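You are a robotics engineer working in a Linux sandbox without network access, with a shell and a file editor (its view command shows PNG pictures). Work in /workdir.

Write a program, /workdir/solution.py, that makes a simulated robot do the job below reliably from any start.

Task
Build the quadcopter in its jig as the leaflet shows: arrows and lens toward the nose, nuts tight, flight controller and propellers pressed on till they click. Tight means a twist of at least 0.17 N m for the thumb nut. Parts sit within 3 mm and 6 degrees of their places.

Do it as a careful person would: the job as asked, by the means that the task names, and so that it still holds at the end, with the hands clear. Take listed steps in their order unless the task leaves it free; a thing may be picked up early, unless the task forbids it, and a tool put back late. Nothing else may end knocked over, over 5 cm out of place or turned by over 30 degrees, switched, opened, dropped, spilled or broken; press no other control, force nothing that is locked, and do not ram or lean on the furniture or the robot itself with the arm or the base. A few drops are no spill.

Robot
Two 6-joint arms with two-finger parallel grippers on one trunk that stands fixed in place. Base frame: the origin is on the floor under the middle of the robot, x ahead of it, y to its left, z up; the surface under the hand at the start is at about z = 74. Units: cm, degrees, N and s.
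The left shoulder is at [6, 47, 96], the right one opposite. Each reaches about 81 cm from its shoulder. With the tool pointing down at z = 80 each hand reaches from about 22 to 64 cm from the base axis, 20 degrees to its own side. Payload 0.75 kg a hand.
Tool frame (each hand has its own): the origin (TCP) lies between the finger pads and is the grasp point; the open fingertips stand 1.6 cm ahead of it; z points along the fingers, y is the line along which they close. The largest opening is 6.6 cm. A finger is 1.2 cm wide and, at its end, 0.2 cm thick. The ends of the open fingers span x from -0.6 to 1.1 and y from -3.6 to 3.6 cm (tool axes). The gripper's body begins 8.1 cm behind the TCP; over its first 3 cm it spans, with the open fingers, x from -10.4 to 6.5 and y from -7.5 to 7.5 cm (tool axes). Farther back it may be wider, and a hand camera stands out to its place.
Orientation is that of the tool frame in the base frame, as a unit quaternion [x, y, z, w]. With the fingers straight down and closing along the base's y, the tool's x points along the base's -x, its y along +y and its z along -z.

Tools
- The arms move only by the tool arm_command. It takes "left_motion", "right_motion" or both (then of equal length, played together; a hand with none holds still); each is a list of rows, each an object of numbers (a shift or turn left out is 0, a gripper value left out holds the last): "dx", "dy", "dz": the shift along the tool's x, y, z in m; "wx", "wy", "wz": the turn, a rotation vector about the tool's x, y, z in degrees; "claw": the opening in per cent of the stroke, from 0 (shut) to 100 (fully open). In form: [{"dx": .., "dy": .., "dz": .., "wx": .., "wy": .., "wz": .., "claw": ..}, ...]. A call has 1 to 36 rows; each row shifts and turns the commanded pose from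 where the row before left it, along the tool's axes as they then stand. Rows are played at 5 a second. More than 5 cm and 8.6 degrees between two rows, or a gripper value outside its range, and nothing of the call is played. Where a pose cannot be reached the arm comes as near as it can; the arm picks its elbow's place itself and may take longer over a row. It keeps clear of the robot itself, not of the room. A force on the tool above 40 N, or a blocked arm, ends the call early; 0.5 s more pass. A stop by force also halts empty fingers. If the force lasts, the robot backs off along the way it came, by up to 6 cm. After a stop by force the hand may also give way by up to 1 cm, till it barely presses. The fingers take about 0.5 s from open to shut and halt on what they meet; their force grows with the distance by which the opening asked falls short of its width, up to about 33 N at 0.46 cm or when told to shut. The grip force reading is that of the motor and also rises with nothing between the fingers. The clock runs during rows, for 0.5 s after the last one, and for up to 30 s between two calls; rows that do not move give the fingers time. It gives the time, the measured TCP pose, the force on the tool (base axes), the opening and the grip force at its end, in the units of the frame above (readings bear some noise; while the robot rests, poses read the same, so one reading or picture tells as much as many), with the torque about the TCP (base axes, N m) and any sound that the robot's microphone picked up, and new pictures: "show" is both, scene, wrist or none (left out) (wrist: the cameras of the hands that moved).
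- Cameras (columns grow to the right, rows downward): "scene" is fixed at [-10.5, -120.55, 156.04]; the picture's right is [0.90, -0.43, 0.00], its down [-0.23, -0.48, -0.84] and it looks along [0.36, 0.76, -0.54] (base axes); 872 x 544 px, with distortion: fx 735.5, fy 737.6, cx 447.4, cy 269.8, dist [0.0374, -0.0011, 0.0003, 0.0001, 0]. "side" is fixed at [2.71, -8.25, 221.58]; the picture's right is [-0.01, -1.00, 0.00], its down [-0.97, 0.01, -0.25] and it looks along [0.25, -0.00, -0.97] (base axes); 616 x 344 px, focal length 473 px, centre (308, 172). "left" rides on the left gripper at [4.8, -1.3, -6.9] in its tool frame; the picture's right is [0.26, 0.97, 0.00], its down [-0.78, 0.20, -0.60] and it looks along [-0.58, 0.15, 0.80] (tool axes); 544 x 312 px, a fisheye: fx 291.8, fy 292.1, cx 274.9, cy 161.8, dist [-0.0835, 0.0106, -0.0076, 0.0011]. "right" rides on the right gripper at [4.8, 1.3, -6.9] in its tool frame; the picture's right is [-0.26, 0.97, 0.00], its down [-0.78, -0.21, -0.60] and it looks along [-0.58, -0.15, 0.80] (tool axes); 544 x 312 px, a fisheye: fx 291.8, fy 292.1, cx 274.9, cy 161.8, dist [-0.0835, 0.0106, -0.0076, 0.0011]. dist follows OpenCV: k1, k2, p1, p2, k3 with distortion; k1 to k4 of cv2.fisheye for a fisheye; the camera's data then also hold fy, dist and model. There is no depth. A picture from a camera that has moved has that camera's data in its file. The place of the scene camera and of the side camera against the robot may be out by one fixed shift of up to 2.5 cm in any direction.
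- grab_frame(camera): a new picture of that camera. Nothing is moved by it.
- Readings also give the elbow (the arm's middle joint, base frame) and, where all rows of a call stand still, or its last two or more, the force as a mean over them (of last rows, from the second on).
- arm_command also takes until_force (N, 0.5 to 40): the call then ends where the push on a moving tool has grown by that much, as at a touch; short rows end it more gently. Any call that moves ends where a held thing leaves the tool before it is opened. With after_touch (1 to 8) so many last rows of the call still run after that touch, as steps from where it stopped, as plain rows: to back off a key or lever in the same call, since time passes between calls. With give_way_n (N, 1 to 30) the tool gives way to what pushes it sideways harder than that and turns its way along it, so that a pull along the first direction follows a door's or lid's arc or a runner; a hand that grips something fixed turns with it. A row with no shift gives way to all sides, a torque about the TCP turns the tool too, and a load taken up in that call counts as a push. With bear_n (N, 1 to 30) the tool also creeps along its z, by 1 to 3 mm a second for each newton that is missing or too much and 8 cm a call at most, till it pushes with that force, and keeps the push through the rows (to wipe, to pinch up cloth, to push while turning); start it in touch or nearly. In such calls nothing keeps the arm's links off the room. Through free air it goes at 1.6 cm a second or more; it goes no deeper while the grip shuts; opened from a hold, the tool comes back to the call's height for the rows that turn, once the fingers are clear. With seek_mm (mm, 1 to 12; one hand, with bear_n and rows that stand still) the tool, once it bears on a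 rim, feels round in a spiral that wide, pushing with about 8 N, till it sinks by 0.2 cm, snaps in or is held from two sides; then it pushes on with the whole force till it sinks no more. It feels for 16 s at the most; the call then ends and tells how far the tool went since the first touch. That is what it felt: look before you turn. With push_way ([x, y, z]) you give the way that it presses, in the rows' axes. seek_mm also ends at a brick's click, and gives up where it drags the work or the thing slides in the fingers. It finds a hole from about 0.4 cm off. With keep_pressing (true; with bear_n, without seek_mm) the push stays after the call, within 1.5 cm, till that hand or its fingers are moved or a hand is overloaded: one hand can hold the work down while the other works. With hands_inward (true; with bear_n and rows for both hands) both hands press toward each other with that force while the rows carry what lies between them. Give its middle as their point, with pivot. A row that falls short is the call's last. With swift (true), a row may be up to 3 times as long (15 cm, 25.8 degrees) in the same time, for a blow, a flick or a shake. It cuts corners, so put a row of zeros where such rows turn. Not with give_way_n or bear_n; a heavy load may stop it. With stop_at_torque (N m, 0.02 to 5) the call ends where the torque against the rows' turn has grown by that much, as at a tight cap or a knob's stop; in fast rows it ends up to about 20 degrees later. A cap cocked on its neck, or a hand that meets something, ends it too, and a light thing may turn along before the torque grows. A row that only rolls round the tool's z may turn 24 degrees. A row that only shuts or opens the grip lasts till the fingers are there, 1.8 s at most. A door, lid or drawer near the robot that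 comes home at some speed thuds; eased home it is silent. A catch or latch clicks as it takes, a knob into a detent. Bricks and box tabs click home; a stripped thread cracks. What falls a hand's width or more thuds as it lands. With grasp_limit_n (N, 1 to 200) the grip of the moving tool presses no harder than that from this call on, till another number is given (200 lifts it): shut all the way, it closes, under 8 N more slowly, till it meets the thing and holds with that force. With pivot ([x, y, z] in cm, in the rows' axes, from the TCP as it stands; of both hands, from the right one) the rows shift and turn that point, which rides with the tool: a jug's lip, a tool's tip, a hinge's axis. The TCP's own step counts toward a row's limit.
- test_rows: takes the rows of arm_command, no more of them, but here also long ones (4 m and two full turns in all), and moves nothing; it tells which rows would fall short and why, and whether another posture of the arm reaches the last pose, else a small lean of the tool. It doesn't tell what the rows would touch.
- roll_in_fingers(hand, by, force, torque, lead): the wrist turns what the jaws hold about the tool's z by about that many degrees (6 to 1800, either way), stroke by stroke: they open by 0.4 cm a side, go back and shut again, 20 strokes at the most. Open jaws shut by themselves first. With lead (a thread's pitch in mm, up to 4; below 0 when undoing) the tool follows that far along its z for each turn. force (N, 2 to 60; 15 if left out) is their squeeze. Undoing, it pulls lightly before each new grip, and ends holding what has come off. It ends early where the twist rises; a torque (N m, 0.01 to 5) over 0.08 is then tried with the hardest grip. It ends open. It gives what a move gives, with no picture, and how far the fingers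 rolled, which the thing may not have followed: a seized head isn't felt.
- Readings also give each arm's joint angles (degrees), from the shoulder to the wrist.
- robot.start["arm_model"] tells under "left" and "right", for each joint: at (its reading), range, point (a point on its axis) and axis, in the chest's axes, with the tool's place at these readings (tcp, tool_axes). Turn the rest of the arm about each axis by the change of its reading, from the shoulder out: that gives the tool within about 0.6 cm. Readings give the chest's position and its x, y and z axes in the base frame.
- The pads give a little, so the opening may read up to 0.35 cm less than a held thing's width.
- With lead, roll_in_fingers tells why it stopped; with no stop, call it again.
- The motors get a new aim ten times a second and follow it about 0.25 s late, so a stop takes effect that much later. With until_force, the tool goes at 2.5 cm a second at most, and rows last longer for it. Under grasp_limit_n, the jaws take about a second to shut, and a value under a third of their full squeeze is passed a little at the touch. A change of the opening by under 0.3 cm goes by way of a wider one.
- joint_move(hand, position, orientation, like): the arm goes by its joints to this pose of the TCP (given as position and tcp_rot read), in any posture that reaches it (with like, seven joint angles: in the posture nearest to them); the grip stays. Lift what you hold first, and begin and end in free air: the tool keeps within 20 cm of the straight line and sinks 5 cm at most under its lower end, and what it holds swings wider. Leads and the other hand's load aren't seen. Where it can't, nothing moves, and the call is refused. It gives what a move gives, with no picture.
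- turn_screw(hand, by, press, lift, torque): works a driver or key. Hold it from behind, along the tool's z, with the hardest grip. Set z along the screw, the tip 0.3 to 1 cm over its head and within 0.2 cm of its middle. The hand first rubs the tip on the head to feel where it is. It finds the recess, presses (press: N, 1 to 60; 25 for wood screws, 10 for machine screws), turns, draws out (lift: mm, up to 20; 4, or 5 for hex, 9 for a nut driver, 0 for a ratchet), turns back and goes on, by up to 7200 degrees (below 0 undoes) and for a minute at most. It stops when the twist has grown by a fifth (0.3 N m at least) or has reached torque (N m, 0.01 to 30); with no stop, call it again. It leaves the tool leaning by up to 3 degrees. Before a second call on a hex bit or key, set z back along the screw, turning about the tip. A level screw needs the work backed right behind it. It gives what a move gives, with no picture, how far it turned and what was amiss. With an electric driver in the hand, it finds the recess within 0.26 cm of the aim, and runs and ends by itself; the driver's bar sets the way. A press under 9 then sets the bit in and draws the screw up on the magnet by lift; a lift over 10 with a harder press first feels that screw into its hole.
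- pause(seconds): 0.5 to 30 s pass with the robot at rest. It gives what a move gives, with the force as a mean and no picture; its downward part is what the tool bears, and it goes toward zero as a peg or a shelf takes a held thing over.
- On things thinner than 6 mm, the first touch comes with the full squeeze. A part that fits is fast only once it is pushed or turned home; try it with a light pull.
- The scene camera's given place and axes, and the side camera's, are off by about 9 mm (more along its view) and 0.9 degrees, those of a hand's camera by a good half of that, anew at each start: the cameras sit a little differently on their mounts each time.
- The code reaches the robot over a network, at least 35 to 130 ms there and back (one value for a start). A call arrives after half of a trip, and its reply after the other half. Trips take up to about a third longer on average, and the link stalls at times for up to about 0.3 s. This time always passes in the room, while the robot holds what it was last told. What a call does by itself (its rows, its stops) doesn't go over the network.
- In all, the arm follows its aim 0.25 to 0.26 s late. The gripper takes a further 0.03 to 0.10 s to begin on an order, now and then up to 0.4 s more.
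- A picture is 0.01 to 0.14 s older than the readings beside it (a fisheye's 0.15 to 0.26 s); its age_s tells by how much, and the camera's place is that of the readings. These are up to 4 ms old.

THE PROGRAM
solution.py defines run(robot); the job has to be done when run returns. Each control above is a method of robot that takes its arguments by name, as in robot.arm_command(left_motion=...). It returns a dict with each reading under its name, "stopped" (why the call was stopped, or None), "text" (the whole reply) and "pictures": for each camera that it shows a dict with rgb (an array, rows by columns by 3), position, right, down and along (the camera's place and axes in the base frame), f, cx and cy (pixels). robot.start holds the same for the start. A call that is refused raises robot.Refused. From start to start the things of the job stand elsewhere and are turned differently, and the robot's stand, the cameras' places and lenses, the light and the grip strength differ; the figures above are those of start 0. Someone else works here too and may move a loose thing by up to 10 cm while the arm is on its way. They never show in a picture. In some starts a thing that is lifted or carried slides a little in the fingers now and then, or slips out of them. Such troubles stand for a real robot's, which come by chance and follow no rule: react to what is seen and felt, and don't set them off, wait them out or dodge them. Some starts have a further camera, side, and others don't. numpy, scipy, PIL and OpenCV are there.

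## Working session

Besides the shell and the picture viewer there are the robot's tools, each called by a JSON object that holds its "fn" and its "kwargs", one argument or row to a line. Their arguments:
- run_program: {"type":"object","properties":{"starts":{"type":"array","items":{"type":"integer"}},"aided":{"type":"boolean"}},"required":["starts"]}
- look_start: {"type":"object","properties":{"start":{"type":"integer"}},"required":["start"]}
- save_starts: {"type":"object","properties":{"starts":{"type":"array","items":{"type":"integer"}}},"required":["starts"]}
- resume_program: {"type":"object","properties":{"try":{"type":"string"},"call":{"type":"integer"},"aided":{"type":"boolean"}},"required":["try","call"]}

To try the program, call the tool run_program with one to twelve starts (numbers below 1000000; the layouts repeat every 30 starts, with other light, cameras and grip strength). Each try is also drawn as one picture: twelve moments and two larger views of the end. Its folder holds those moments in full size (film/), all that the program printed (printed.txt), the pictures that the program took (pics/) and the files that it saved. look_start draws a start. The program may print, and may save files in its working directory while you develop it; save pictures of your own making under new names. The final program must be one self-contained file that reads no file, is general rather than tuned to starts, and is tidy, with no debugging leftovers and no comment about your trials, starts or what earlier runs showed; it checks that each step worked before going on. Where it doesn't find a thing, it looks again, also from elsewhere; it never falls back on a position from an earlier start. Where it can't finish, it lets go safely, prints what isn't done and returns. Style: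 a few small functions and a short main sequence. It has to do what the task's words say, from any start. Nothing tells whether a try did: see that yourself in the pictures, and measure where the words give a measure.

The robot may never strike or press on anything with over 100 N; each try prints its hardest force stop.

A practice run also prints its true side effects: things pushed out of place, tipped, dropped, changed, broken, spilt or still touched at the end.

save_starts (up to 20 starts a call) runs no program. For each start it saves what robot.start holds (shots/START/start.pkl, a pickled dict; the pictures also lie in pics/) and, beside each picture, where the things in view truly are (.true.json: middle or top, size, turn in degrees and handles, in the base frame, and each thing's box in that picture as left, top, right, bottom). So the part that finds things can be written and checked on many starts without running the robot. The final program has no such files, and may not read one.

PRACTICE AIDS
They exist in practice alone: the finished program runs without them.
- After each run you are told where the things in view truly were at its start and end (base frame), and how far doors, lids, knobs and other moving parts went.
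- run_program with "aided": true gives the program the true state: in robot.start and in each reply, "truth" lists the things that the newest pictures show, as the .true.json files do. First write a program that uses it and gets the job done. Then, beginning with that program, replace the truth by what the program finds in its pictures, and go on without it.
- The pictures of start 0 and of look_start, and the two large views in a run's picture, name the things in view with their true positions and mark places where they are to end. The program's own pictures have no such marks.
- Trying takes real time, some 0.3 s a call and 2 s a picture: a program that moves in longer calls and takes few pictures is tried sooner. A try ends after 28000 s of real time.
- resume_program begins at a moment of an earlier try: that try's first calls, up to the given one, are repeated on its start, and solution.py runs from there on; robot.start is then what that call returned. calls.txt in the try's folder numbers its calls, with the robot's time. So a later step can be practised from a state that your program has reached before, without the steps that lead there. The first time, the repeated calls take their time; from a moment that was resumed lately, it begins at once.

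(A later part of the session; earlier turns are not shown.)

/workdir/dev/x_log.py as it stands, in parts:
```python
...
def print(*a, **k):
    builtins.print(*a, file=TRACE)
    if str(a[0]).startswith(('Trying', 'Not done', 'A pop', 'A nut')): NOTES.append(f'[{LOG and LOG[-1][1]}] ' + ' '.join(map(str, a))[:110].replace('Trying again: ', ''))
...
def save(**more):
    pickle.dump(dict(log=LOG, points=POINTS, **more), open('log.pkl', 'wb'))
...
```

{"fn": "run_program", "kwargs": {
  "starts": [1025,1030,1034,1039,1043,1045]
}}

```text
start 1025: the program ran to its end; ended at 2244 s after 1659 calls; force stops 0; side effects: none; picture: runs/039_start1025/film.png
truly, at the start (base frame, cm): orange motor arm middle [29.1, 19.9, 75.8], turned -68.0 degrees; silver motor arm middle [37.0, 33.6, 76.3], turned 88.0 degrees; orange motor arm middle [44.8, 29.1, 76.3], turned -118.0 degrees; silver motor arm middle [36.8, 48.8, 75.8], turned -161.0 degrees; power board middle [35.8, -19.3, 74.8], turned 174.0 degrees; nose camera middle [65.3, -5.4, 75.4], turned 168.0 degrees; red spacer middle [62.6, 19.2, 75.3], turned 148.0 degrees; red spacer middle [60.0, -17.5, 75.3], turned 100.0 degrees; red spacer middle [27.8, -7.6, 75.3], turned 39.0 degrees; red spacer middle [59.6, -29.3, 75.3], turned 84.0 degrees; top plate middle [34.1, -32.5, 74.7], turned 63.0 degrees; orange propeller middle [52.9, 25.2, 74.9], turned -2.0 degrees; white propeller middle [71.6, -22.5, 74.9], turned -37.0 degrees; orange propeller middle [41.1, -7.2, 74.9], turned 77.0 degrees; white propeller middle [63.1, 31.3, 74.9], turned 151.0 degrees; flight controller middle [31.6, 3.4, 74.6], turned -124.0 degrees
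truly, at the end (base frame, cm): orange motor arm middle [51.5, 1.7, 77.1], turned -45.0 degrees; silver motor arm middle [51.3, 12.5, 77.1], turned 46.0 degrees; orange motor arm middle [40.5, 12.4, 77.1], turned 136.0 degrees; silver motor arm middle [40.7, 1.6, 77.1], turned -134.0 degrees; power board middle [46.9, 7.1, 77.4], turned -90.0 degrees; nose camera middle [40.3, 7.0, 77.5], turned -90.0 degrees; red spacer middle [48.6, 4.5, 78.1], turned -174.0 degrees; red spacer middle [43.4, 9.7, 78.1], turned 173.0 degrees; red spacer middle [48.6, 9.7, 78.1], turned 128.0 degrees; red spacer middle [43.5, 4.5, 78.1], turned 128.0 degrees; top plate middle [46.0, 7.0, 80.1], turned 1.0 degrees; orange propeller middle [36.8, 15.9, 79.5], turned -43.0 degrees; white propeller middle [54.8, 16.1, 79.5], turned 46.0 degrees; orange propeller middle [55.0, -1.9, 79.5], turned -45.0 degrees; white propeller middle [37.1, -2.0, 79.5], turned -135.0 degrees; thumb nut middle [43.4, 4.4, 80.5], turned 18.0 degrees
The quadcopter is built.

start 1030: the program ran to its end; ended at 2019 s after 1519 calls; force stops 0; side effects: none; picture: runs/039_start1030/film.png
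truly, at the start (base frame, cm): orange motor arm middle [33.0, 14.6, 76.3], turned 47.0 degrees; silver motor arm middle [42.6, 0.9, 75.8], turned 170.0 degrees; orange motor arm middle [58.0, 0.1, 75.8], turned -44.0 degrees; silver motor arm middle [35.3, 30.8, 75.8], turned -27.0 degrees; power board middle [34.0, -32.7, 74.8], turned 134.0 degrees; nose camera middle [69.3, -38.8, 75.4], turned -45.0 degrees; red spacer middle [68.2, -32.6, 75.3], turned 128.0 degrees; red spacer middle [28.1, -13.5, 75.3], turned 119.0 degrees; red spacer middle [72.9, -33.1, 75.3], turned -20.0 degrees; red spacer middle [37.7, -45.8, 75.3], turned -112.0 degrees; top plate middle [30.2, -46.3, 74.7], turned 115.0 degrees; orange propeller middle [57.4, 18.1, 74.9], turned 28.0 degrees; white propeller middle [44.1, -40.2, 74.9], turned -170.0 degrees; orange propeller middle [62.9, -49.2, 74.9], turned -97.0 degrees; white propeller middle [47.1, 23.7, 74.9], turned 0.0 degrees; flight controller middle [36.9, -56.4, 74.6], turned -143.0 degrees
truly, at the end (base frame, cm): orange motor arm middle [51.4, -18.4, 77.1], turned -45.0 degrees; silver motor arm middle [51.5, -7.6, 77.1], turned 44.0 degrees; orange motor arm middle [40.6, -7.6, 77.1], turned 135.0 degrees; silver motor arm middle [40.6, -18.4, 77.1], turned -135.0 degrees; power board middle [46.9, -13.0, 77.4], turned -90.0 degrees; nose camera middle [40.3, -12.9, 77.5], turned -90.0 degrees; red spacer middle [43.4, -10.4, 78.1], turned 126.0 degrees; red spacer middle [48.6, -10.4, 78.1], turned -66.0 degrees; red spacer middle [43.4, -15.6, 78.1], turned -24.0 degrees; red spacer middle [48.6, -15.6, 78.1], turned -23.0 degrees; top plate middle [46.0, -13.0, 80.1], turned 90.0 degrees; orange propeller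 middle [37.1, -4.0, 79.5], turned -45.0 degrees; white propeller middle [37.0, -22.0, 79.5], turned 45.0 degrees; orange propeller middle [55.0, -22.0, 79.5], turned -46.0 degrees; white propeller middle [55.1, -4.1, 79.5], turned 45.0 degrees; flight controller middle [46.0, -13.0, 78.4], turned -91.0 degrees
The quadcopter is built.

start 1034: the program ran to its end; ended at 1883 s after 1420 calls; force stops 0; side effects: none; picture: runs/039_start1034/film.png
truly, at the start (base frame, cm): orange motor arm middle [32.2, 28.7, 75.8], turned -75.0 degrees; silver motor arm middle [43.8, 31.7, 75.8], turned -86.0 degrees; orange motor arm middle [36.6, 3.5, 76.1], turned 52.0 degrees; silver motor arm middle [51.0, 5.7, 76.2], turned 155.0 degrees; power board middle [29.1, -11.8, 74.8], turned -93.0 degrees; nose camera middle [60.4, -41.7, 75.4], turned 93.0 degrees; red spacer middle [34.5, -37.4, 75.3], turned 106.0 degrees; red spacer middle [44.1, -34.3, 75.3], turned 36.0 degrees; red spacer middle [68.8, -28.0, 75.3], turned -88.0 degrees; red spacer middle [49.1, -51.6, 75.3], turned 118.0 degrees; top plate middle [36.6, -26.0, 74.7], turned 68.0 degrees; orange propeller middle [53.0, 27.9, 74.9], turned 127.0 degrees; white propeller middle [36.8, -55.2, 74.9], turned 77.0 degrees; orange propeller middle [60.0, -23.2, 74.9], turned -19.0 degrees; white propeller middle [70.2, 26.8, 74.9], turned 108.0 degrees; flight controller middle [40.9, -41.5, 74.6], turned -45.0 degrees
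truly, at the end (base frame, cm): orange motor arm middle [40.6, -2.6, 77.1], turned 135.0 degrees; silver motor arm middle [51.4, -2.7, 77.1], turned 44.0 degrees; orange motor arm middle [51.3, -13.5, 77.1], turned -46.0 degrees; silver motor arm middle [40.5, -13.4, 77.1], turned -136.0 degrees; power board middle [46.9, -8.0, 77.4], turned -90.0 degrees; nose camera middle [40.3, -7.9, 77.5], turned -90.0 degrees; red spacer middle [43.4, -10.6, 78.1], turned 104.0 degrees; red spacer middle [48.6, -10.6, 78.1], turned 124.0 degrees; red spacer middle [48.6, -5.4, 78.1], turned -95.0 degrees; red spacer middle [43.4, -5.4, 78.1], turned 110.0 degrees; top plate middle [46.0, -8.0, 80.1], turned 0.0 degrees; orange propeller middle [37.0, 0.9, 79.5], turned 136.0 degrees; white propeller middle [36.9, -16.9, 79.5], turned -136.0 degrees; orange propeller middle [54.8, -17.2, 79.5], turned 134.0 degrees; white propeller middle [55.1, 0.8, 79.5], turned 45.0 degrees; flight controller middle [46.0, -8.0, 78.4], turned -90.0 degrees
The quadcopter is built.

start 1039: the program ran to its end; ended at 2567 s after 1981 calls; force stops 0; side effects: none; picture: runs/039_start1039/film.png
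truly, at the start (base frame, cm): orange motor arm middle [30.6, 39.9, 75.8], turned 89.0 degrees; silver motor arm middle [31.3, 5.5, 75.8], turned 107.0 degrees; orange motor arm middle [44.3, 44.4, 75.8], turned -8.0 degrees; silver motor arm middle [47.9, 31.2, 76.3], turned 111.0 degrees; power board middle [36.8, -21.7, 74.8], turned 4.0 degrees; nose camera middle [37.5, -35.9, 75.4], turned -26.0 degrees; red spacer middle [53.4, -12.4, 75.3], turned -55.0 degrees; red spacer middle [57.8, -18.1, 75.3], turned 119.0 degrees; red spacer middle [60.7, -10.2, 75.3], turned -78.0 degrees; red spacer middle [26.2, -39.8, 75.3], turned 143.0 degrees; top plate middle [37.9, -49.3, 74.7], turned -70.0 degrees; orange propeller middle [59.6, 5.0, 75.0], turned -14.0 degrees; white propeller middle [38.7, -12.0, 74.9], turned -74.0 degrees; orange propeller middle [66.5, -27.0, 74.9], turned -172.0 degrees; white propeller middle [57.8, 31.2, 74.9], turned -1.0 degrees; flight controller middle [29.6, -33.3, 74.6], turned 84.0 degrees
truly, at the end (base frame, cm): orange motor arm middle [40.5, 7.5, 77.1], turned 135.0 degrees; silver motor arm middle [40.6, -3.4, 77.1], turned -134.0 degrees; orange motor arm middle [51.3, -3.4, 77.1], turned -46.0 degrees; silver motor arm middle [51.4, 7.5, 77.1], turned 45.0 degrees; power board middle [46.8, 2.1, 77.4], turned -90.0 degrees; nose camera middle [40.2, 2.0, 77.5], turned -90.0 degrees; red spacer middle [43.4, 4.7, 78.1], turned -56.0 degrees; red spacer middle [43.4, -0.5, 78.1], turned 167.0 degrees; red spacer middle [48.5, 4.6, 78.1], turned -50.0 degrees; red spacer middle [48.5, -0.5, 78.1], turned 24.0 degrees; top plate middle [46.0, 2.0, 80.1], turned 90.0 degrees; orange propeller middle [54.8, -7.0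, 79.5], turned 134.0 degrees; white propeller middle [37.1, -7.0, 79.5], turned -135.0 degrees; orange propeller middle [37.0, 11.0, 79.5], turned 136.0 degrees; white propeller middle [54.9, 11.1, 79.5], turned -135.0 degrees; flight controller middle [45.9, 2.1, 78.4], turned -91.0 degrees
The quadcopter is built.

start 1043: the program ran to its end; ended at 2740 s after 2113 calls; force stops 0; side effects: none; picture: runs/039_start1043/film.png
truly, at the start (base frame, cm): orange motor arm middle [30.5, 28.5, 76.3], turned 90.0 degrees; silver motor arm middle [38.9, 27.9, 76.3], turned 49.0 degrees; orange motor arm middle [38.5, 40.5, 75.8], turned -176.0 degrees; silver motor arm middle [50.2, 15.6, 76.2], turned 25.0 degrees; power board middle [29.0, -6.2, 74.8], turned 3.0 degrees; nose camera middle [69.2, -34.9, 75.4], turned 89.0 degrees; red spacer middle [50.1, -35.2, 75.8], turned 106.0 degrees; red spacer middle [48.1, -28.3, 75.8], turned -100.0 degrees; red spacer middle [40.7, -42.8, 75.3], turned 119.0 degrees; red spacer middle [64.3, -42.8, 75.3], turned 160.0 degrees; top plate middle [32.0, -33.2, 74.7], turned -151.0 degrees; orange propeller middle [53.3, 26.6, 74.9], turned -122.0 degrees; white propeller middle [55.9, -12.9, 74.9], turned 73.0 degrees; orange propeller middle [60.9, -23.5, 74.9], turned -87.0 degrees; white propeller middle [66.1, 33.5, 74.9], turned 38.0 degrees; flight controller middle [35.2, -14.9, 74.6], turned -32.0 degrees
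truly, at the end (base frame, cm): orange motor arm middle [51.4, -3.4, 77.1], turned -45.0 degrees; silver motor arm middle [51.4, 7.4, 77.1], turned 45.0 degrees; orange motor arm middle [40.6, 7.3, 77.1], turned 136.0 degrees; silver motor arm middle [40.6, -3.4, 77.1], turned -135.0 degrees; power board middle [46.9, 2.0, 77.4], turned -90.0 degrees; nose camera middle [40.3, 2.0, 77.5], turned -90.0 degrees; red spacer middle [48.6, -0.6, 78.1], turned -18.0 degrees; red spacer middle [48.6, 4.6, 78.1], turned -125.0 degrees; red spacer middle [43.4, -0.6, 78.1], turned -32.0 degrees; red spacer middle [43.4, 4.6, 78.1], turned 160.0 degrees; top plate middle [46.0, 2.0, 80.1], turned 0.0 degrees; orange propeller middle [36.9, 10.9, 79.5], turned 136.0 degrees; white propeller middle [54.9, 11.0, 79.5], turned -134.0 degrees; orange propeller middle [55.0, -7.0, 79.5], turned -45.0 degrees; white propeller middle [37.1, -7.0, 79.5], turned 45.0 degrees; flight controller middle [46.0, 2.0, 78.4], turned -90.0 degrees
Trying again: the silver arm slipped out
Trying again: stopped (right hand): the held thing left the tool; the commanded pose is now the measured one
Trying again: the white propeller is not where it was
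Trying again: the white propeller is not where it was
Trying again: the white propeller is not where it was
Trying again: the white propeller is not where it was
The quadcopter is built.

start 1045: the program ran to its end; ended at 2859 s after 2135 calls; force stops 0; side effects: none; picture: runs/039_start1045/film.png
truly, at the start (base frame, cm): orange motor arm middle [30.0, 39.2, 75.8], turned -81.0 degrees; silver motor arm middle [45.9, 34.1, 75.8], turned -133.0 degrees; orange motor arm middle [36.2, 8.4, 76.2], turned 101.0 degrees; silver motor arm middle [60.3, 25.4, 75.8], turned -119.0 degrees; power board middle [31.5, -18.8, 74.8], turned 155.0 degrees; nose camera middle [60.7, -39.9, 75.4], turned -13.0 degrees; red spacer middle [45.2, -41.8, 75.3], turned 46.0 degrees; red spacer middle [28.2, -7.7, 75.3], turned 177.0 degrees; red spacer middle [46.9, -52.5, 75.3], turned -167.0 degrees; red spacer middle [26.9, -50.2, 75.3], turned 73.0 degrees; top plate middle [40.8, -29.9, 74.7], turned -88.0 degrees; orange propeller middle [52.3, 12.1, 74.9], turned -69.0 degrees; white propeller middle [73.7, -29.3, 74.9], turned -31.0 degrees; orange propeller middle [42.8, -48.3, 74.9], turned 92.0 degrees; white propeller middle [62.6, 2.0, 74.9], turned 178.0 degrees; flight controller middle [60.4, -14.1, 74.6], turned 78.0 degrees
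truly, at the end (base frame, cm): orange motor arm middle [51.4, -8.4, 77.1], turned -46.0 degrees; silver motor arm middle [51.5, 2.3, 77.1], turned 44.0 degrees; orange motor arm middle [40.6, 2.5, 77.1], turned 135.0 degrees; silver motor arm middle [40.6, -8.4, 77.1], turned -135.0 degrees; power board middle [46.9, -3.0, 77.4], turned -90.0 degrees; nose camera middle [40.3, -3.0, 77.5], turned -91.0 degrees; red spacer middle [43.4, -0.4, 78.1], turned -21.0 degrees; red spacer middle [43.4, -5.6, 78.1], turned 179.0 degrees; red spacer middle [48.5, -5.6, 78.1], turned 20.0 degrees; red spacer middle [48.6, -0.4, 78.1], turned -85.0 degrees; top plate middle [46.0, -3.0, 80.1], turned 90.0 degrees; orange propeller middle [37.1, 6.1, 79.5], turned -45.0 degrees; white propeller middle [37.0, -11.9, 79.5], turned -135.0 degrees; orange propeller middle [54.9, -12.0, 79.5], turned 134.0 degrees; white propeller middle [55.1, 5.8, 79.5], turned 45.0 degrees; flight controller middle [46.0, -3.0, 78.4], turned -90.0 degrees
Trying again: the orange arm slipped out
Trying again: the orange arm slipped out
Trying again: the silver arm is not where it was put
Trying again: the silver arm slipped out
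Trying again: stopped (right hand): the held thing left the tool; the commanded pose is now the measured one
The quadcopter is built.
```

```bash
cd /workdir; cp solution.py /tmp/final_039.py; ls runs/039_start1043/; tail -3 runs/039_start1043/calls.txt | cut -c1-300
```

```text
calls.txt
film
film.png
pics
printed.txt
solution.py
2111 2738.3 s joint_move
2112 2739.0 s arm_command
2113 2739.8 s joint_move
```

View /workdir/runs/039_start1043/film.png

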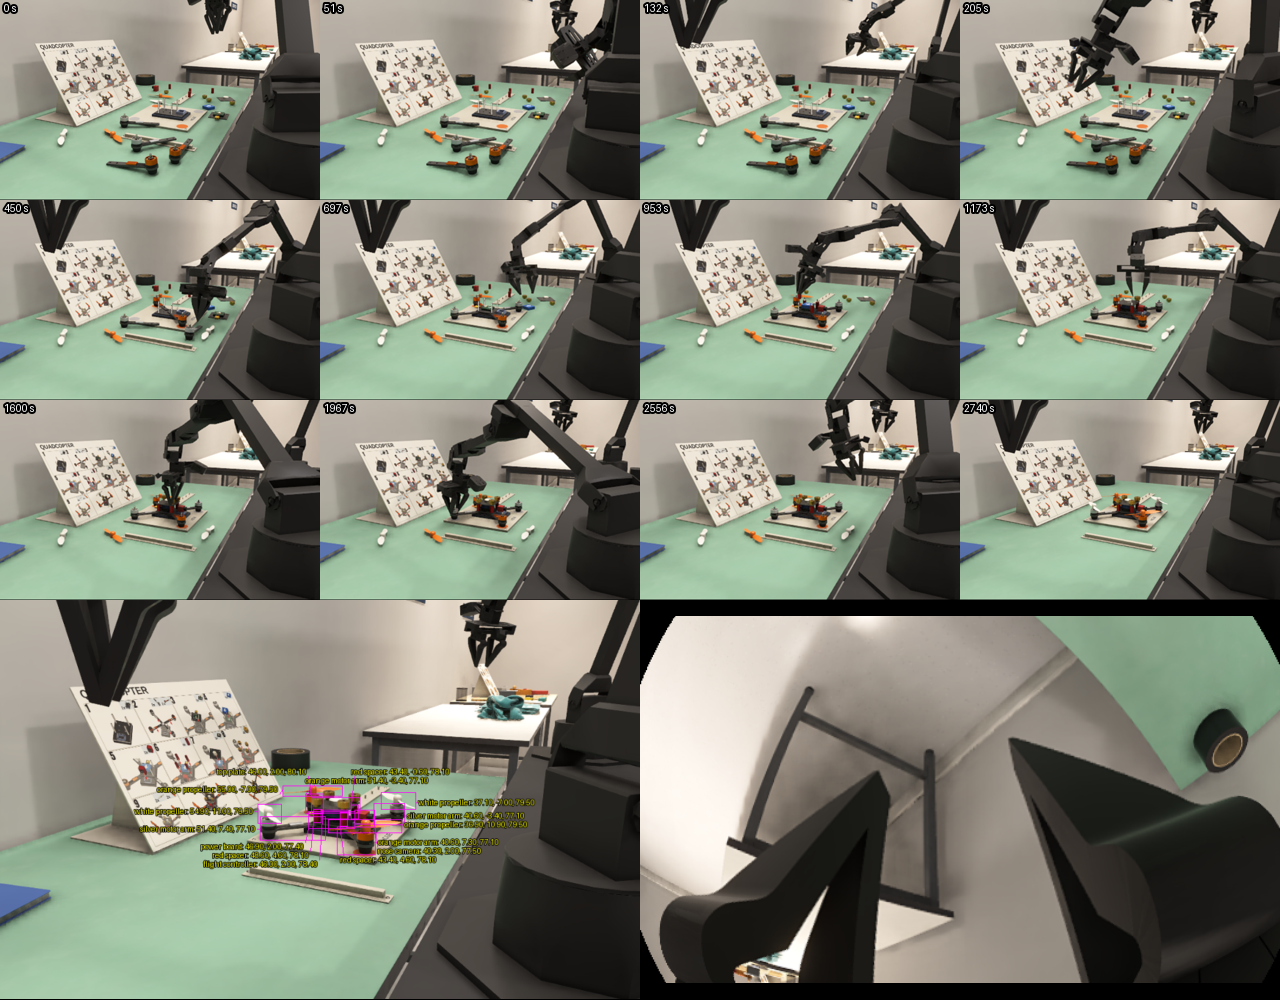

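View /workdir/runs/039_start1045/film.png

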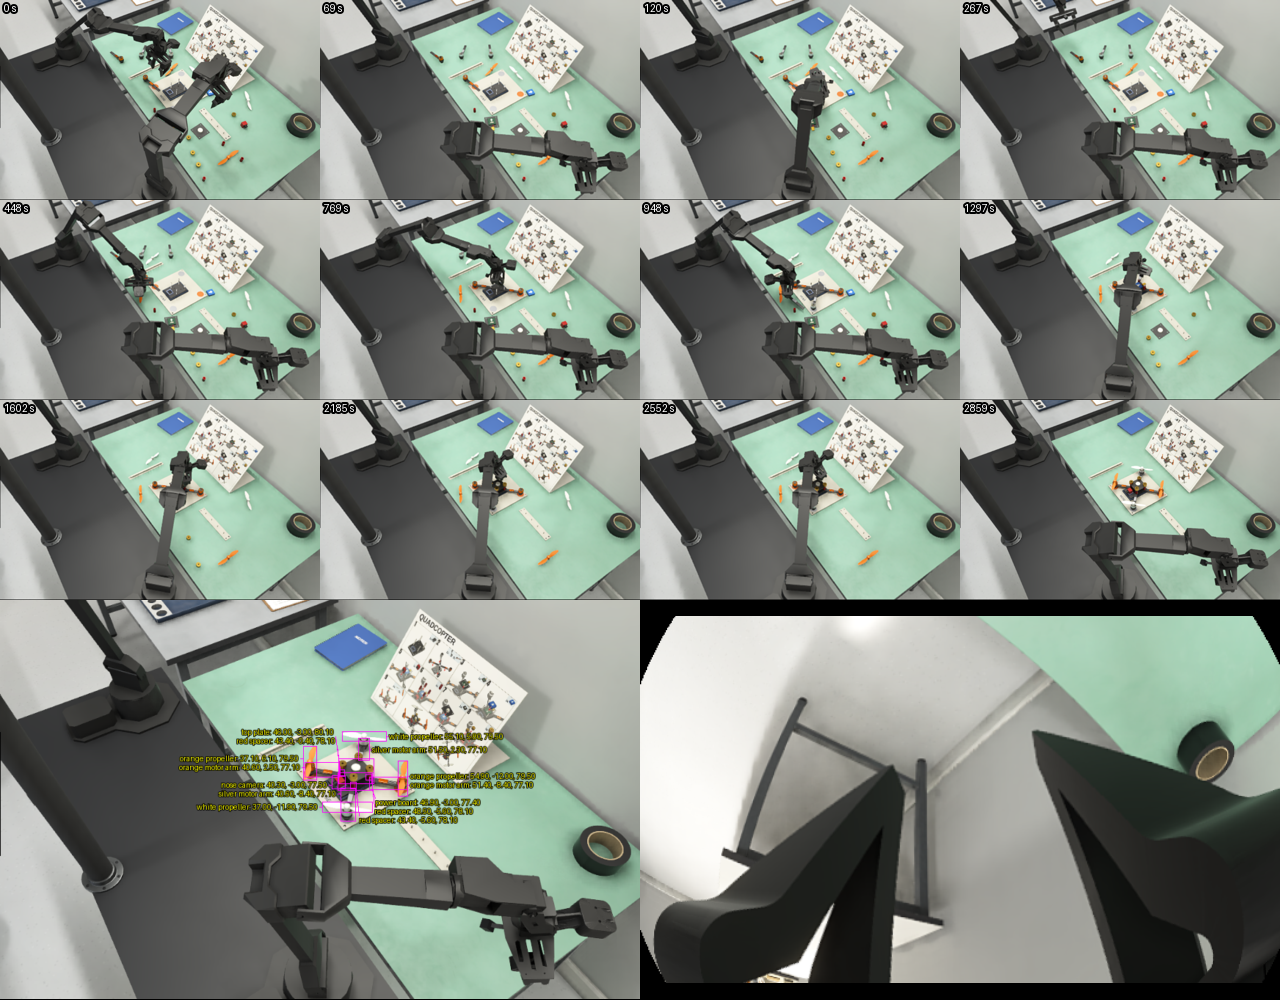

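{"fn": "run_program", "kwargs": {
  "starts": [1047,1049,1051,1053]
}}

```text
start 1047: the program ran to its end; ended at 2656 s after 2127 calls; force stops 0; side effects: none; picture: runs/040_start1047/film.png
truly, at the start (base frame, cm): orange motor arm middle [33.1, 28.8, 75.8], turned 73.0 degrees; silver motor arm middle [41.0, 24.3, 76.3], turned 86.0 degrees; orange motor arm middle [50.0, 36.0, 75.8], turned -11.0 degrees; silver motor arm middle [63.8, 6.3, 76.2], turned 72.0 degrees; power board middle [35.3, -18.0, 74.8], turned -165.0 degrees; nose camera middle [65.2, -42.6, 75.4], turned -37.0 degrees; red spacer middle [34.7, -25.5, 75.3], turned 161.0 degrees; red spacer middle [41.5, -43.0, 75.3], turned -94.0 degrees; red spacer middle [41.5, -31.2, 75.3], turned -90.0 degrees; red spacer middle [46.0, -27.6, 75.3], turned -179.0 degrees; top plate middle [47.1, -19.7, 74.7], turned 152.0 degrees; orange propeller middle [60.2, 27.0, 74.9], turned -107.0 degrees; white propeller middle [45.1, -48.7, 74.9], turned -4.0 degrees; orange propeller middle [57.2, -36.6, 74.9], turned -97.0 degrees; white propeller middle [49.6, 11.2, 74.9], turned -76.0 degrees; flight controller middle [38.5, -52.6, 74.6], turned 132.0 degrees
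truly, at the end (base frame, cm): orange motor arm middle [45.6, 2.4, 77.1], turned 135.0 degrees; silver motor arm middle [45.6, -8.4, 77.1], turned -135.0 degrees; orange motor arm middle [56.4, -8.5, 77.1], turned -46.0 degrees; silver motor arm middle [56.4, 2.3, 77.1], turned 45.0 degrees; power board middle [51.9, -3.1, 77.4], turned -90.0 degrees; nose camera middle [45.3, -3.0, 77.5], turned -91.0 degrees; red spacer middle [53.6, -5.7, 78.1], turned -22.0 degrees; red spacer middle [53.6, -0.5, 78.1], turned 90.0 degrees; red spacer middle [48.4, -0.5, 78.1], turned 173.0 degrees; red spacer middle [48.4, -5.6, 78.1], turned -166.0 degrees; top plate middle [51.0, -3.1, 80.1], turned 0.0 degrees; orange propeller middle [42.0, 6.0, 79.5], turned 135.0 degrees; white propeller middle [42.0, -12.0, 79.5], turned -135.0 degrees; orange propeller middle [59.9, -12.2, 79.5], turned -46.0 degrees; white propeller middle [60.0, 5.9, 79.5], turned -135.0 degrees; flight controller middle [51.0, -3.1, 78.4], turned -90.0 degrees
Trying again: the top plate is not where it was
The quadcopter is built.

start 1049: the program ran to its end; ended at 2362 s after 1805 calls; force stops 0; side effects: none; picture: runs/040_start1049/film.png
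truly, at the start (base frame, cm): orange motor arm middle [35.2, 24.6, 76.3], turned 101.0 degrees; silver motor arm middle [45.2, 44.6, 75.8], turned -96.0 degrees; orange motor arm middle [43.5, 8.8, 76.2], turned 61.0 degrees; silver motor arm middle [42.4, 24.7, 76.3], turned 100.0 degrees; power board middle [32.9, -23.4, 74.8], turned 112.0 degrees; nose camera middle [31.3, -7.7, 75.4], turned -61.0 degrees; red spacer middle [35.3, -15.7, 75.3], turned -100.0 degrees; red spacer middle [27.1, -35.3, 75.3], turned 159.0 degrees; red spacer middle [44.7, -43.5, 75.3], turned -42.0 degrees; red spacer middle [33.1, -38.9, 75.3], turned -178.0 degrees; top plate middle [36.1, -49.2, 74.7], turned 178.0 degrees; orange propeller middle [55.4, 16.7, 74.9], turned 178.0 degrees; white propeller middle [59.0, -28.8, 74.9], turned -157.0 degrees; orange propeller middle [70.2, -36.9, 74.9], turned 31.0 degrees; white propeller middle [67.2, 26.5, 74.9], turned -144.0 degrees; flight controller middle [62.8, -3.1, 74.6], turned -133.0 degrees
truly, at the end (base frame, cm): orange motor arm middle [40.6, 2.4, 77.1], turned 135.0 degrees; silver motor arm middle [40.6, -8.4, 77.1], turned -135.0 degrees; orange motor arm middle [51.3, -8.4, 77.1], turned -46.0 degrees; silver motor arm middle [51.4, 2.4, 77.1], turned 45.0 degrees; power board middle [46.8, -3.0, 77.4], turned -90.0 degrees; nose camera middle [40.3, -3.0, 77.5], turned -90.0 degrees; red spacer middle [43.3, -0.4, 78.1], turned -94.0 degrees; red spacer middle [48.5, -5.6, 78.1], turned -21.0 degrees; red spacer middle [43.3, -5.6, 78.1], turned -40.0 degrees; red spacer middle [48.5, -0.4, 78.1], turned 33.0 degrees; top plate middle [46.0, -3.0, 80.1], turned 90.0 degrees; orange propeller middle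 [37.0, 6.0, 79.5], turned 135.0 degrees; white propeller middle [37.0, -12.0, 79.5], turned 45.0 degrees; orange propeller middle [54.8, -12.0, 79.5], turned -45.0 degrees; white propeller middle [54.9, 6.0, 79.5], turned -135.0 degrees; flight controller middle [45.9, -3.0, 78.4], turned -91.0 degrees
The quadcopter is built.

start 1051: the program ran to its end; ended at 2428 s after 1764 calls; force stops 0; side effects: none; picture: runs/040_start1051/film.png
truly, at the start (base frame, cm): orange motor arm middle [60.8, 51.0, 75.8], turned 171.0 degrees; silver motor arm middle [34.5, 34.0, 76.3], turned 131.0 degrees; orange motor arm middle [50.9, 38.0, 76.3], turned 64.0 degrees; silver motor arm middle [72.5, 38.0, 75.8], turned 171.0 degrees; power board middle [41.3, -43.2, 74.8], turned -159.0 degrees; nose camera middle [39.5, -24.4, 75.4], turned -55.0 degrees; red spacer middle [42.8, -20.0, 75.3], turned -124.0 degrees; red spacer middle [43.9, -5.2, 75.3], turned 42.0 degrees; red spacer middle [58.2, -31.6, 75.3], turned 28.0 degrees; red spacer middle [52.8, -28.8, 75.3], turned 25.0 degrees; top plate middle [34.8, 9.3, 74.7], turned -80.0 degrees; orange propeller middle [61.0, 33.0, 74.9], turned 6.0 degrees; white propeller middle [63.8, 15.7, 74.9], turned -5.0 degrees; orange propeller middle [52.9, -1.0, 75.0], turned 106.0 degrees; white propeller middle [69.5, 45.2, 74.9], turned -88.0 degrees; flight controller middle [38.8, -11.5, 74.6], turned 57.0 degrees
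truly, at the end (base frame, cm): orange motor arm middle [56.4, 6.6, 77.1], turned -45.0 degrees; silver motor arm middle [56.4, 17.5, 77.1], turned 45.0 degrees; orange motor arm middle [45.6, 17.5, 77.1], turned 135.0 degrees; silver motor arm middle [45.6, 6.6, 77.1], turned -135.0 degrees; power board middle [51.9, 12.0, 77.4], turned -90.0 degrees; nose camera middle [45.3, 12.1, 77.5], turned -90.0 degrees; red spacer middle [53.6, 9.4, 78.1], turned 134.0 degrees; red spacer middle [53.6, 14.6, 78.1], turned 135.0 degrees; red spacer middle [48.4, 9.4, 78.1], turned 33.0 degrees; red spacer middle [48.4, 14.6, 78.1], turned 82.0 degrees; top plate middle [51.0, 12.0, 80.1], turned -90.0 degrees; orange propeller middle [42.1, 21.0, 79.5], turned -44.0 degrees; white propeller middle [42.1, 3.0, 79.5], turned -135.0 degrees; orange propeller middle [60.0, 3.1, 79.5], turned 135.0 degrees; white propeller middle [60.0, 21.0, 79.5], turned -135.0 degrees; flight controller middle [51.0, 12.0, 78.4], turned -90.0 degrees
The quadcopter is built.

start 1053: the program ran to its end; ended at 2535 s after 1864 calls; force stops 0; side effects: none; picture: runs/040_start1053/film.png
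truly, at the start (base frame, cm): orange motor arm middle [43.5, 44.3, 75.8], turned -164.0 degrees; silver motor arm middle [31.9, 10.3, 76.2], turned 110.0 degrees; orange motor arm middle [27.2, 29.6, 75.8], turned -93.0 degrees; silver motor arm middle [48.5, 28.5, 76.3], turned 90.0 degrees; power board middle [24.9, -8.8, 74.8], turned 120.0 degrees; nose camera middle [45.3, -27.9, 75.4], turned -104.0 degrees; red spacer middle [55.5, -42.5, 75.3], turned 74.0 degrees; red spacer middle [26.9, -23.3, 75.3], turned 98.0 degrees; red spacer middle [28.6, -0.3, 75.3], turned -35.0 degrees; red spacer middle [48.2, -18.0, 75.8], turned -6.0 degrees; top plate middle [34.6, -27.8, 74.7], turned 55.0 degrees; orange propeller middle [57.7, 25.8, 74.9], turned 15.0 degrees; white propeller middle [48.8, -45.0, 74.9], turned 11.0 degrees; orange propeller middle [60.8, -30.2, 74.9], turned -48.0 degrees; white propeller middle [44.0, 16.5, 74.9], turned -112.0 degrees; flight controller middle [49.8, -12.4, 74.6], turned 128.0 degrees
truly, at the end (base frame, cm): orange motor arm middle [40.6, 7.5, 77.1], turned 135.0 degrees; silver motor arm middle [51.4, 7.5, 77.1], turned 45.0 degrees; orange motor arm middle [51.5, -3.3, 77.1], turned -44.0 degrees; silver motor arm middle [40.6, -3.4, 77.1], turned -135.0 degrees; power board middle [46.9, 2.1, 77.4], turned -90.0 degrees; nose camera middle [40.3, 2.1, 77.5], turned -90.0 degrees; red spacer middle [48.6, -0.5, 78.1], turned -47.0 degrees; red spacer middle [43.4, -0.5, 78.1], turned -49.0 degrees; red spacer middle [43.4, 4.7, 78.1], turned -33.0 degrees; red spacer middle [48.6, 4.7, 78.1], turned -19.0 degrees; top plate middle [46.0, 2.1, 80.1], turned 180.0 degrees; orange propeller middle [37.1, 11.1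, 79.5], turned -45.0 degrees; white propeller middle [37.1, -6.9, 79.5], turned -135.0 degrees; orange propeller middle [55.1, -6.8, 79.5], turned -44.0 degrees; white propeller middle [55.0, 11.1, 79.5], turned 45.0 degrees; flight controller middle [46.0, 2.1, 78.4], turned -89.0 degrees
The quadcopter is built.
```

```bash
cd /workdir; cmp solution.py /tmp/final_039.py && cmp solution.py runs/040_start1053/solution.py && echo same; grep -nE '#D|NOTES|TRACE|checkpoint|open\(|truth|pickle' solution.py | head; grep -nE '^(import|from) ' solution.py
python3 - <<'E'
from PIL import Image
import glob
ds=sorted(glob.glob('runs/039_*')+glob.glob('runs/040_*'))
W=Image.new('RGB',(640*3,400*4),'white')
for i,d in enumerate(ds):
    im=Image.open(d+'/film.png').convert('RGB').crop((0,600,640,1000))
    W.paste(im,(640*(i%3),400*(i//3)))
W.save('/tmp/ends.png'); print(ds)
E
ls runs/039_start1043/film | head -20; grep -n "def tighten" -A48 solution.py | head -90
```

```text
same
7:import itertools
8:from collections import Counter
9:from functools import lru_cache
11:import cv2
12:import numpy as np
13:from scipy.ndimage import uniform_filter
14:from scipy.optimize import least_squares
15:from scipy.spatial import ConvexHull
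16:from scipy.spatial.transform import Rotation
['runs/039_start1025', 'runs/039_start1030', 'runs/039_start1034', 'runs/039_start1039', 'runs/039_start1043', 'runs/039_start1045', 'runs/040_start1047', 'runs/040_start1049', 'runs/040_start1051', 'runs/040_start1053']
00_0s.png
01_51s.png
02_132s.png
03_205s.png
04_450s.png
05_697s.png
06_953s.png
07_1173s.png
08_1600s.png
09_1967s.png
10_2556s.png
11_2740s.png
```

View /tmp/ends.png

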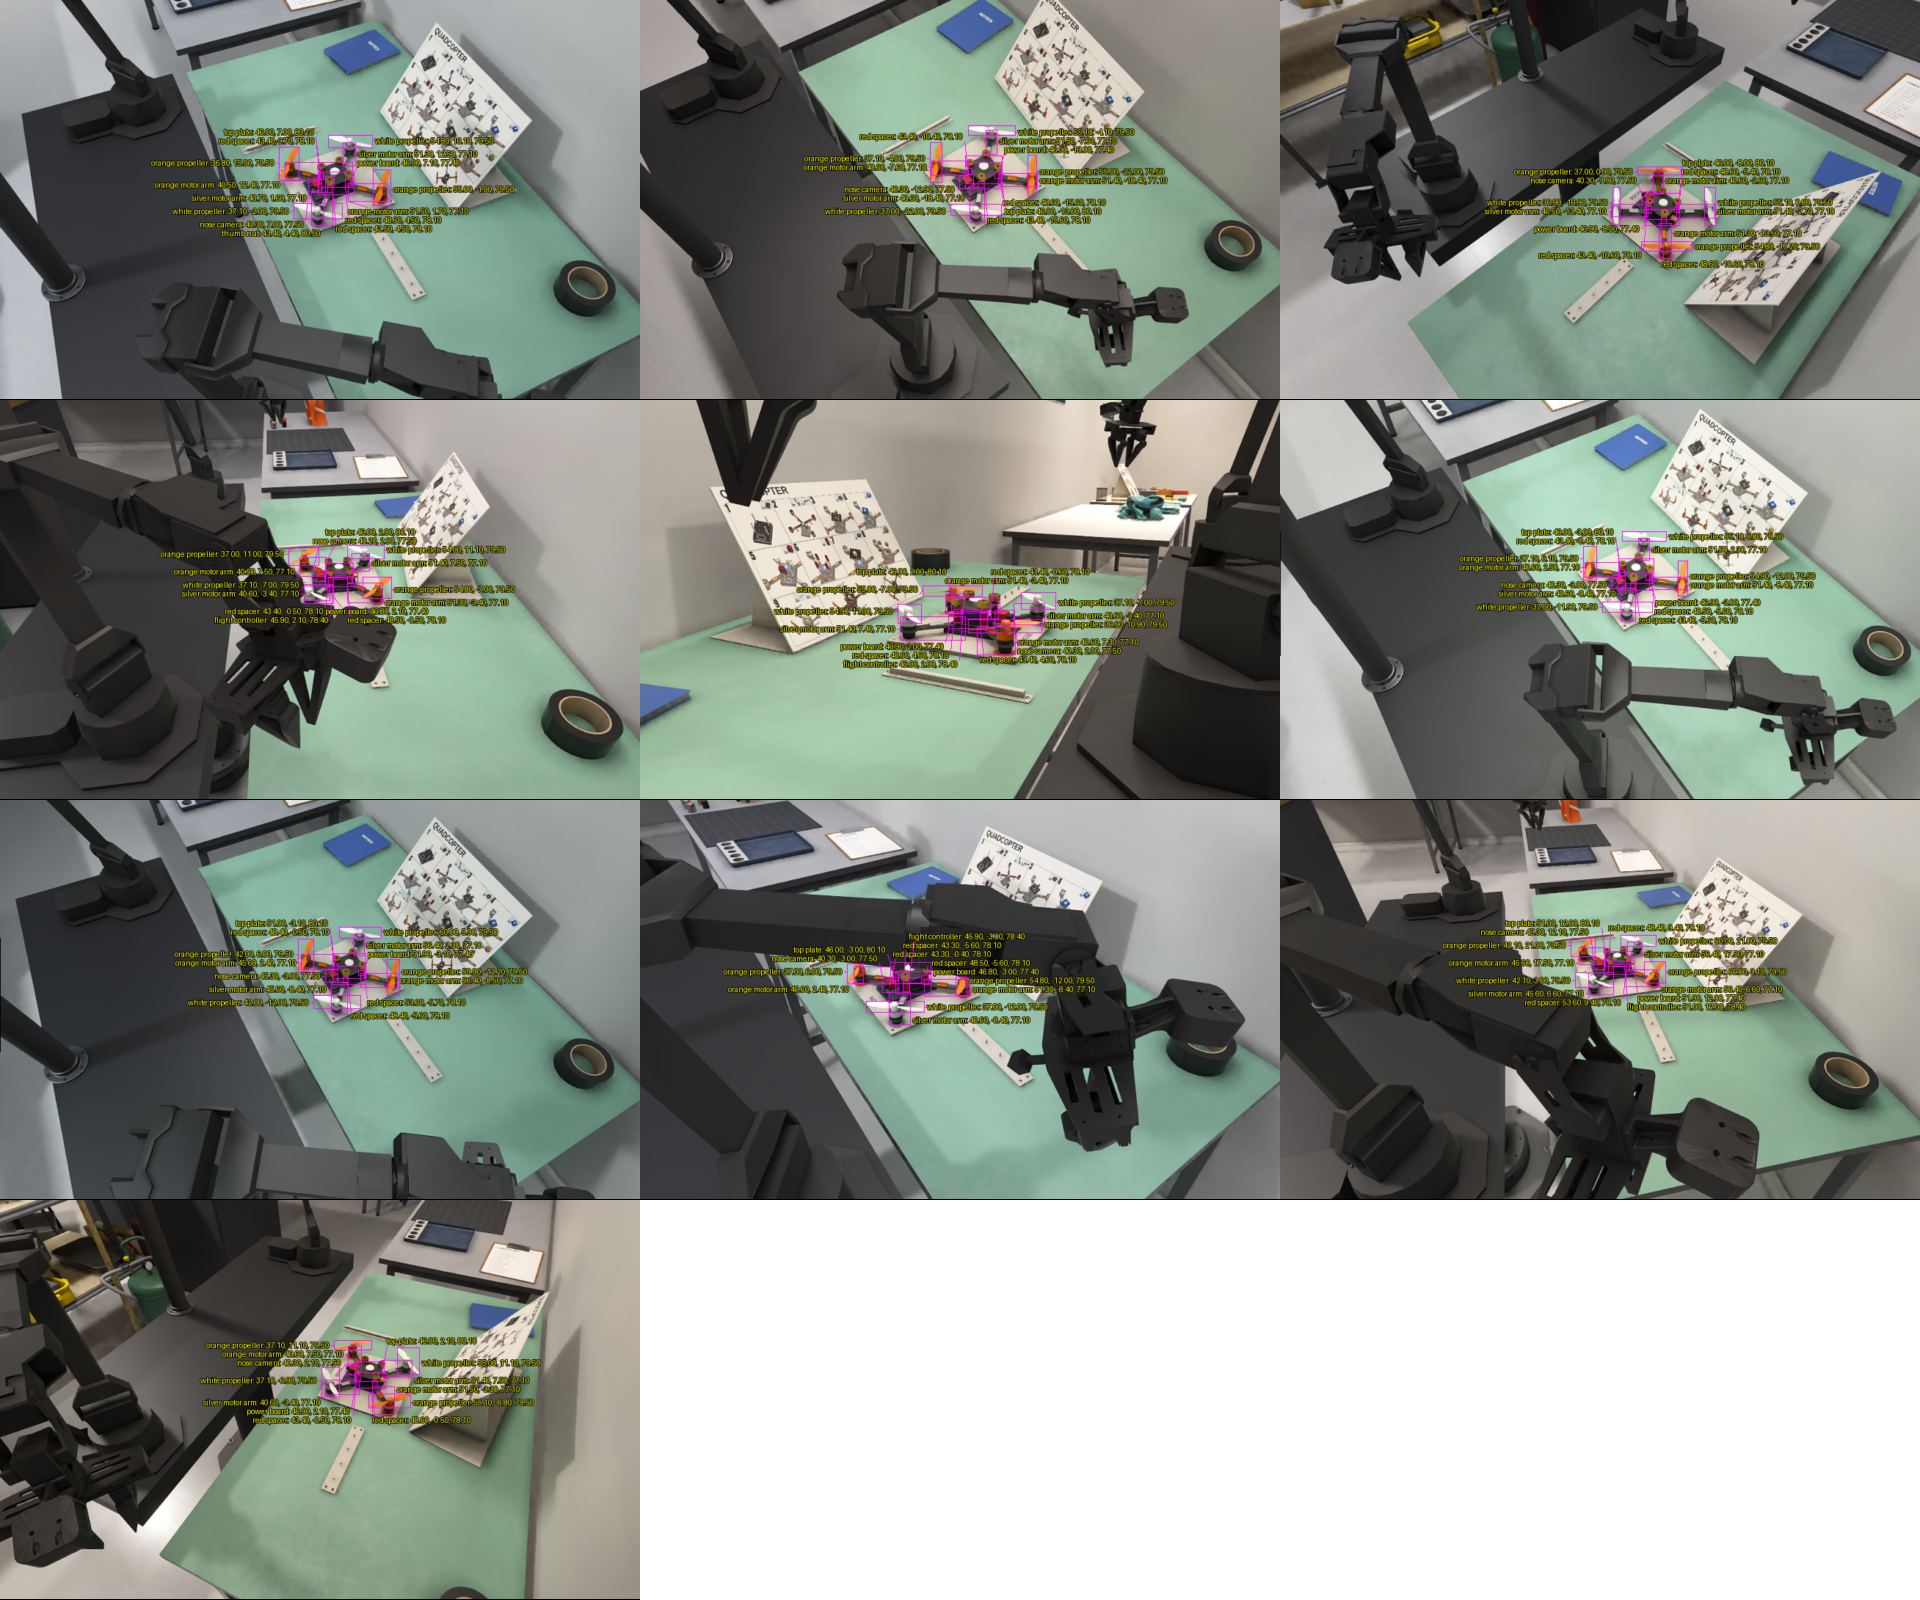

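```bash
cd /workdir; python3 - <<'E'
from PIL import Image, ImageDraw
import glob, numpy as np
ds=sorted(glob.glob('runs/039_*')+glob.glob('runs/040_*'))
W=Image.new('RGB',(400*4,300*3),'white')
for i,d in enumerate(ds):
    lab=np.asarray(Image.open(d+'/film.png').convert('RGB').crop((0,600,640,1000))).astype(int)
    m=(lab[...,0]>200)&(lab[...,2]>200)&(lab[...,1]<70)
    ys,xs=np.nonzero(m); cx,cy=(xs.min()+xs.max())/2,(ys.min()+ys.max())/2
    im=Image.open(sorted(glob.glob(d+'/film/*.png'))[-1]).convert('RGB'); s=im.width/640
    w=max((xs.max()-xs.min())*0.6,(ys.max()-ys.min())*0.75)*s
    c=im.crop((int(cx*s-w),int(cy*s-w*.75),int(cx*s+w),int(cy*s+w*.75))).resize((400,300),Image.LANCZOS)
    ImageDraw.Draw(c).text((4,4),d[-4:],fill='yellow')
    W.paste(c,(400*(i%4),300*(i//4)))
W.save('/tmp/ends2.png')
E
```

```text
(no output)
```

View /tmp/ends2.png

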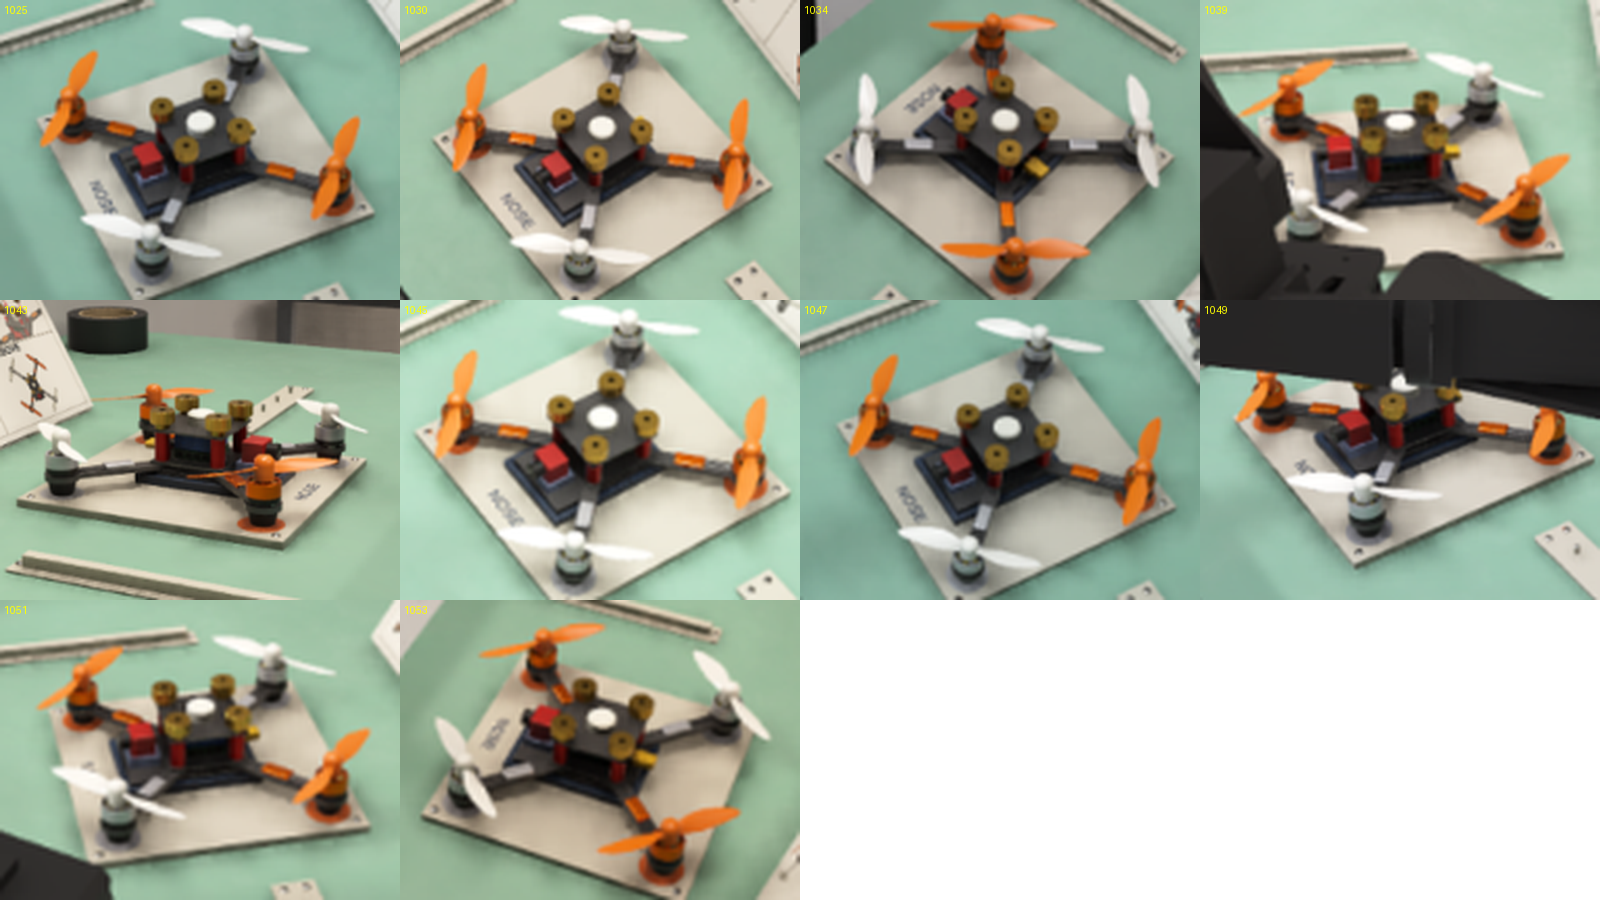

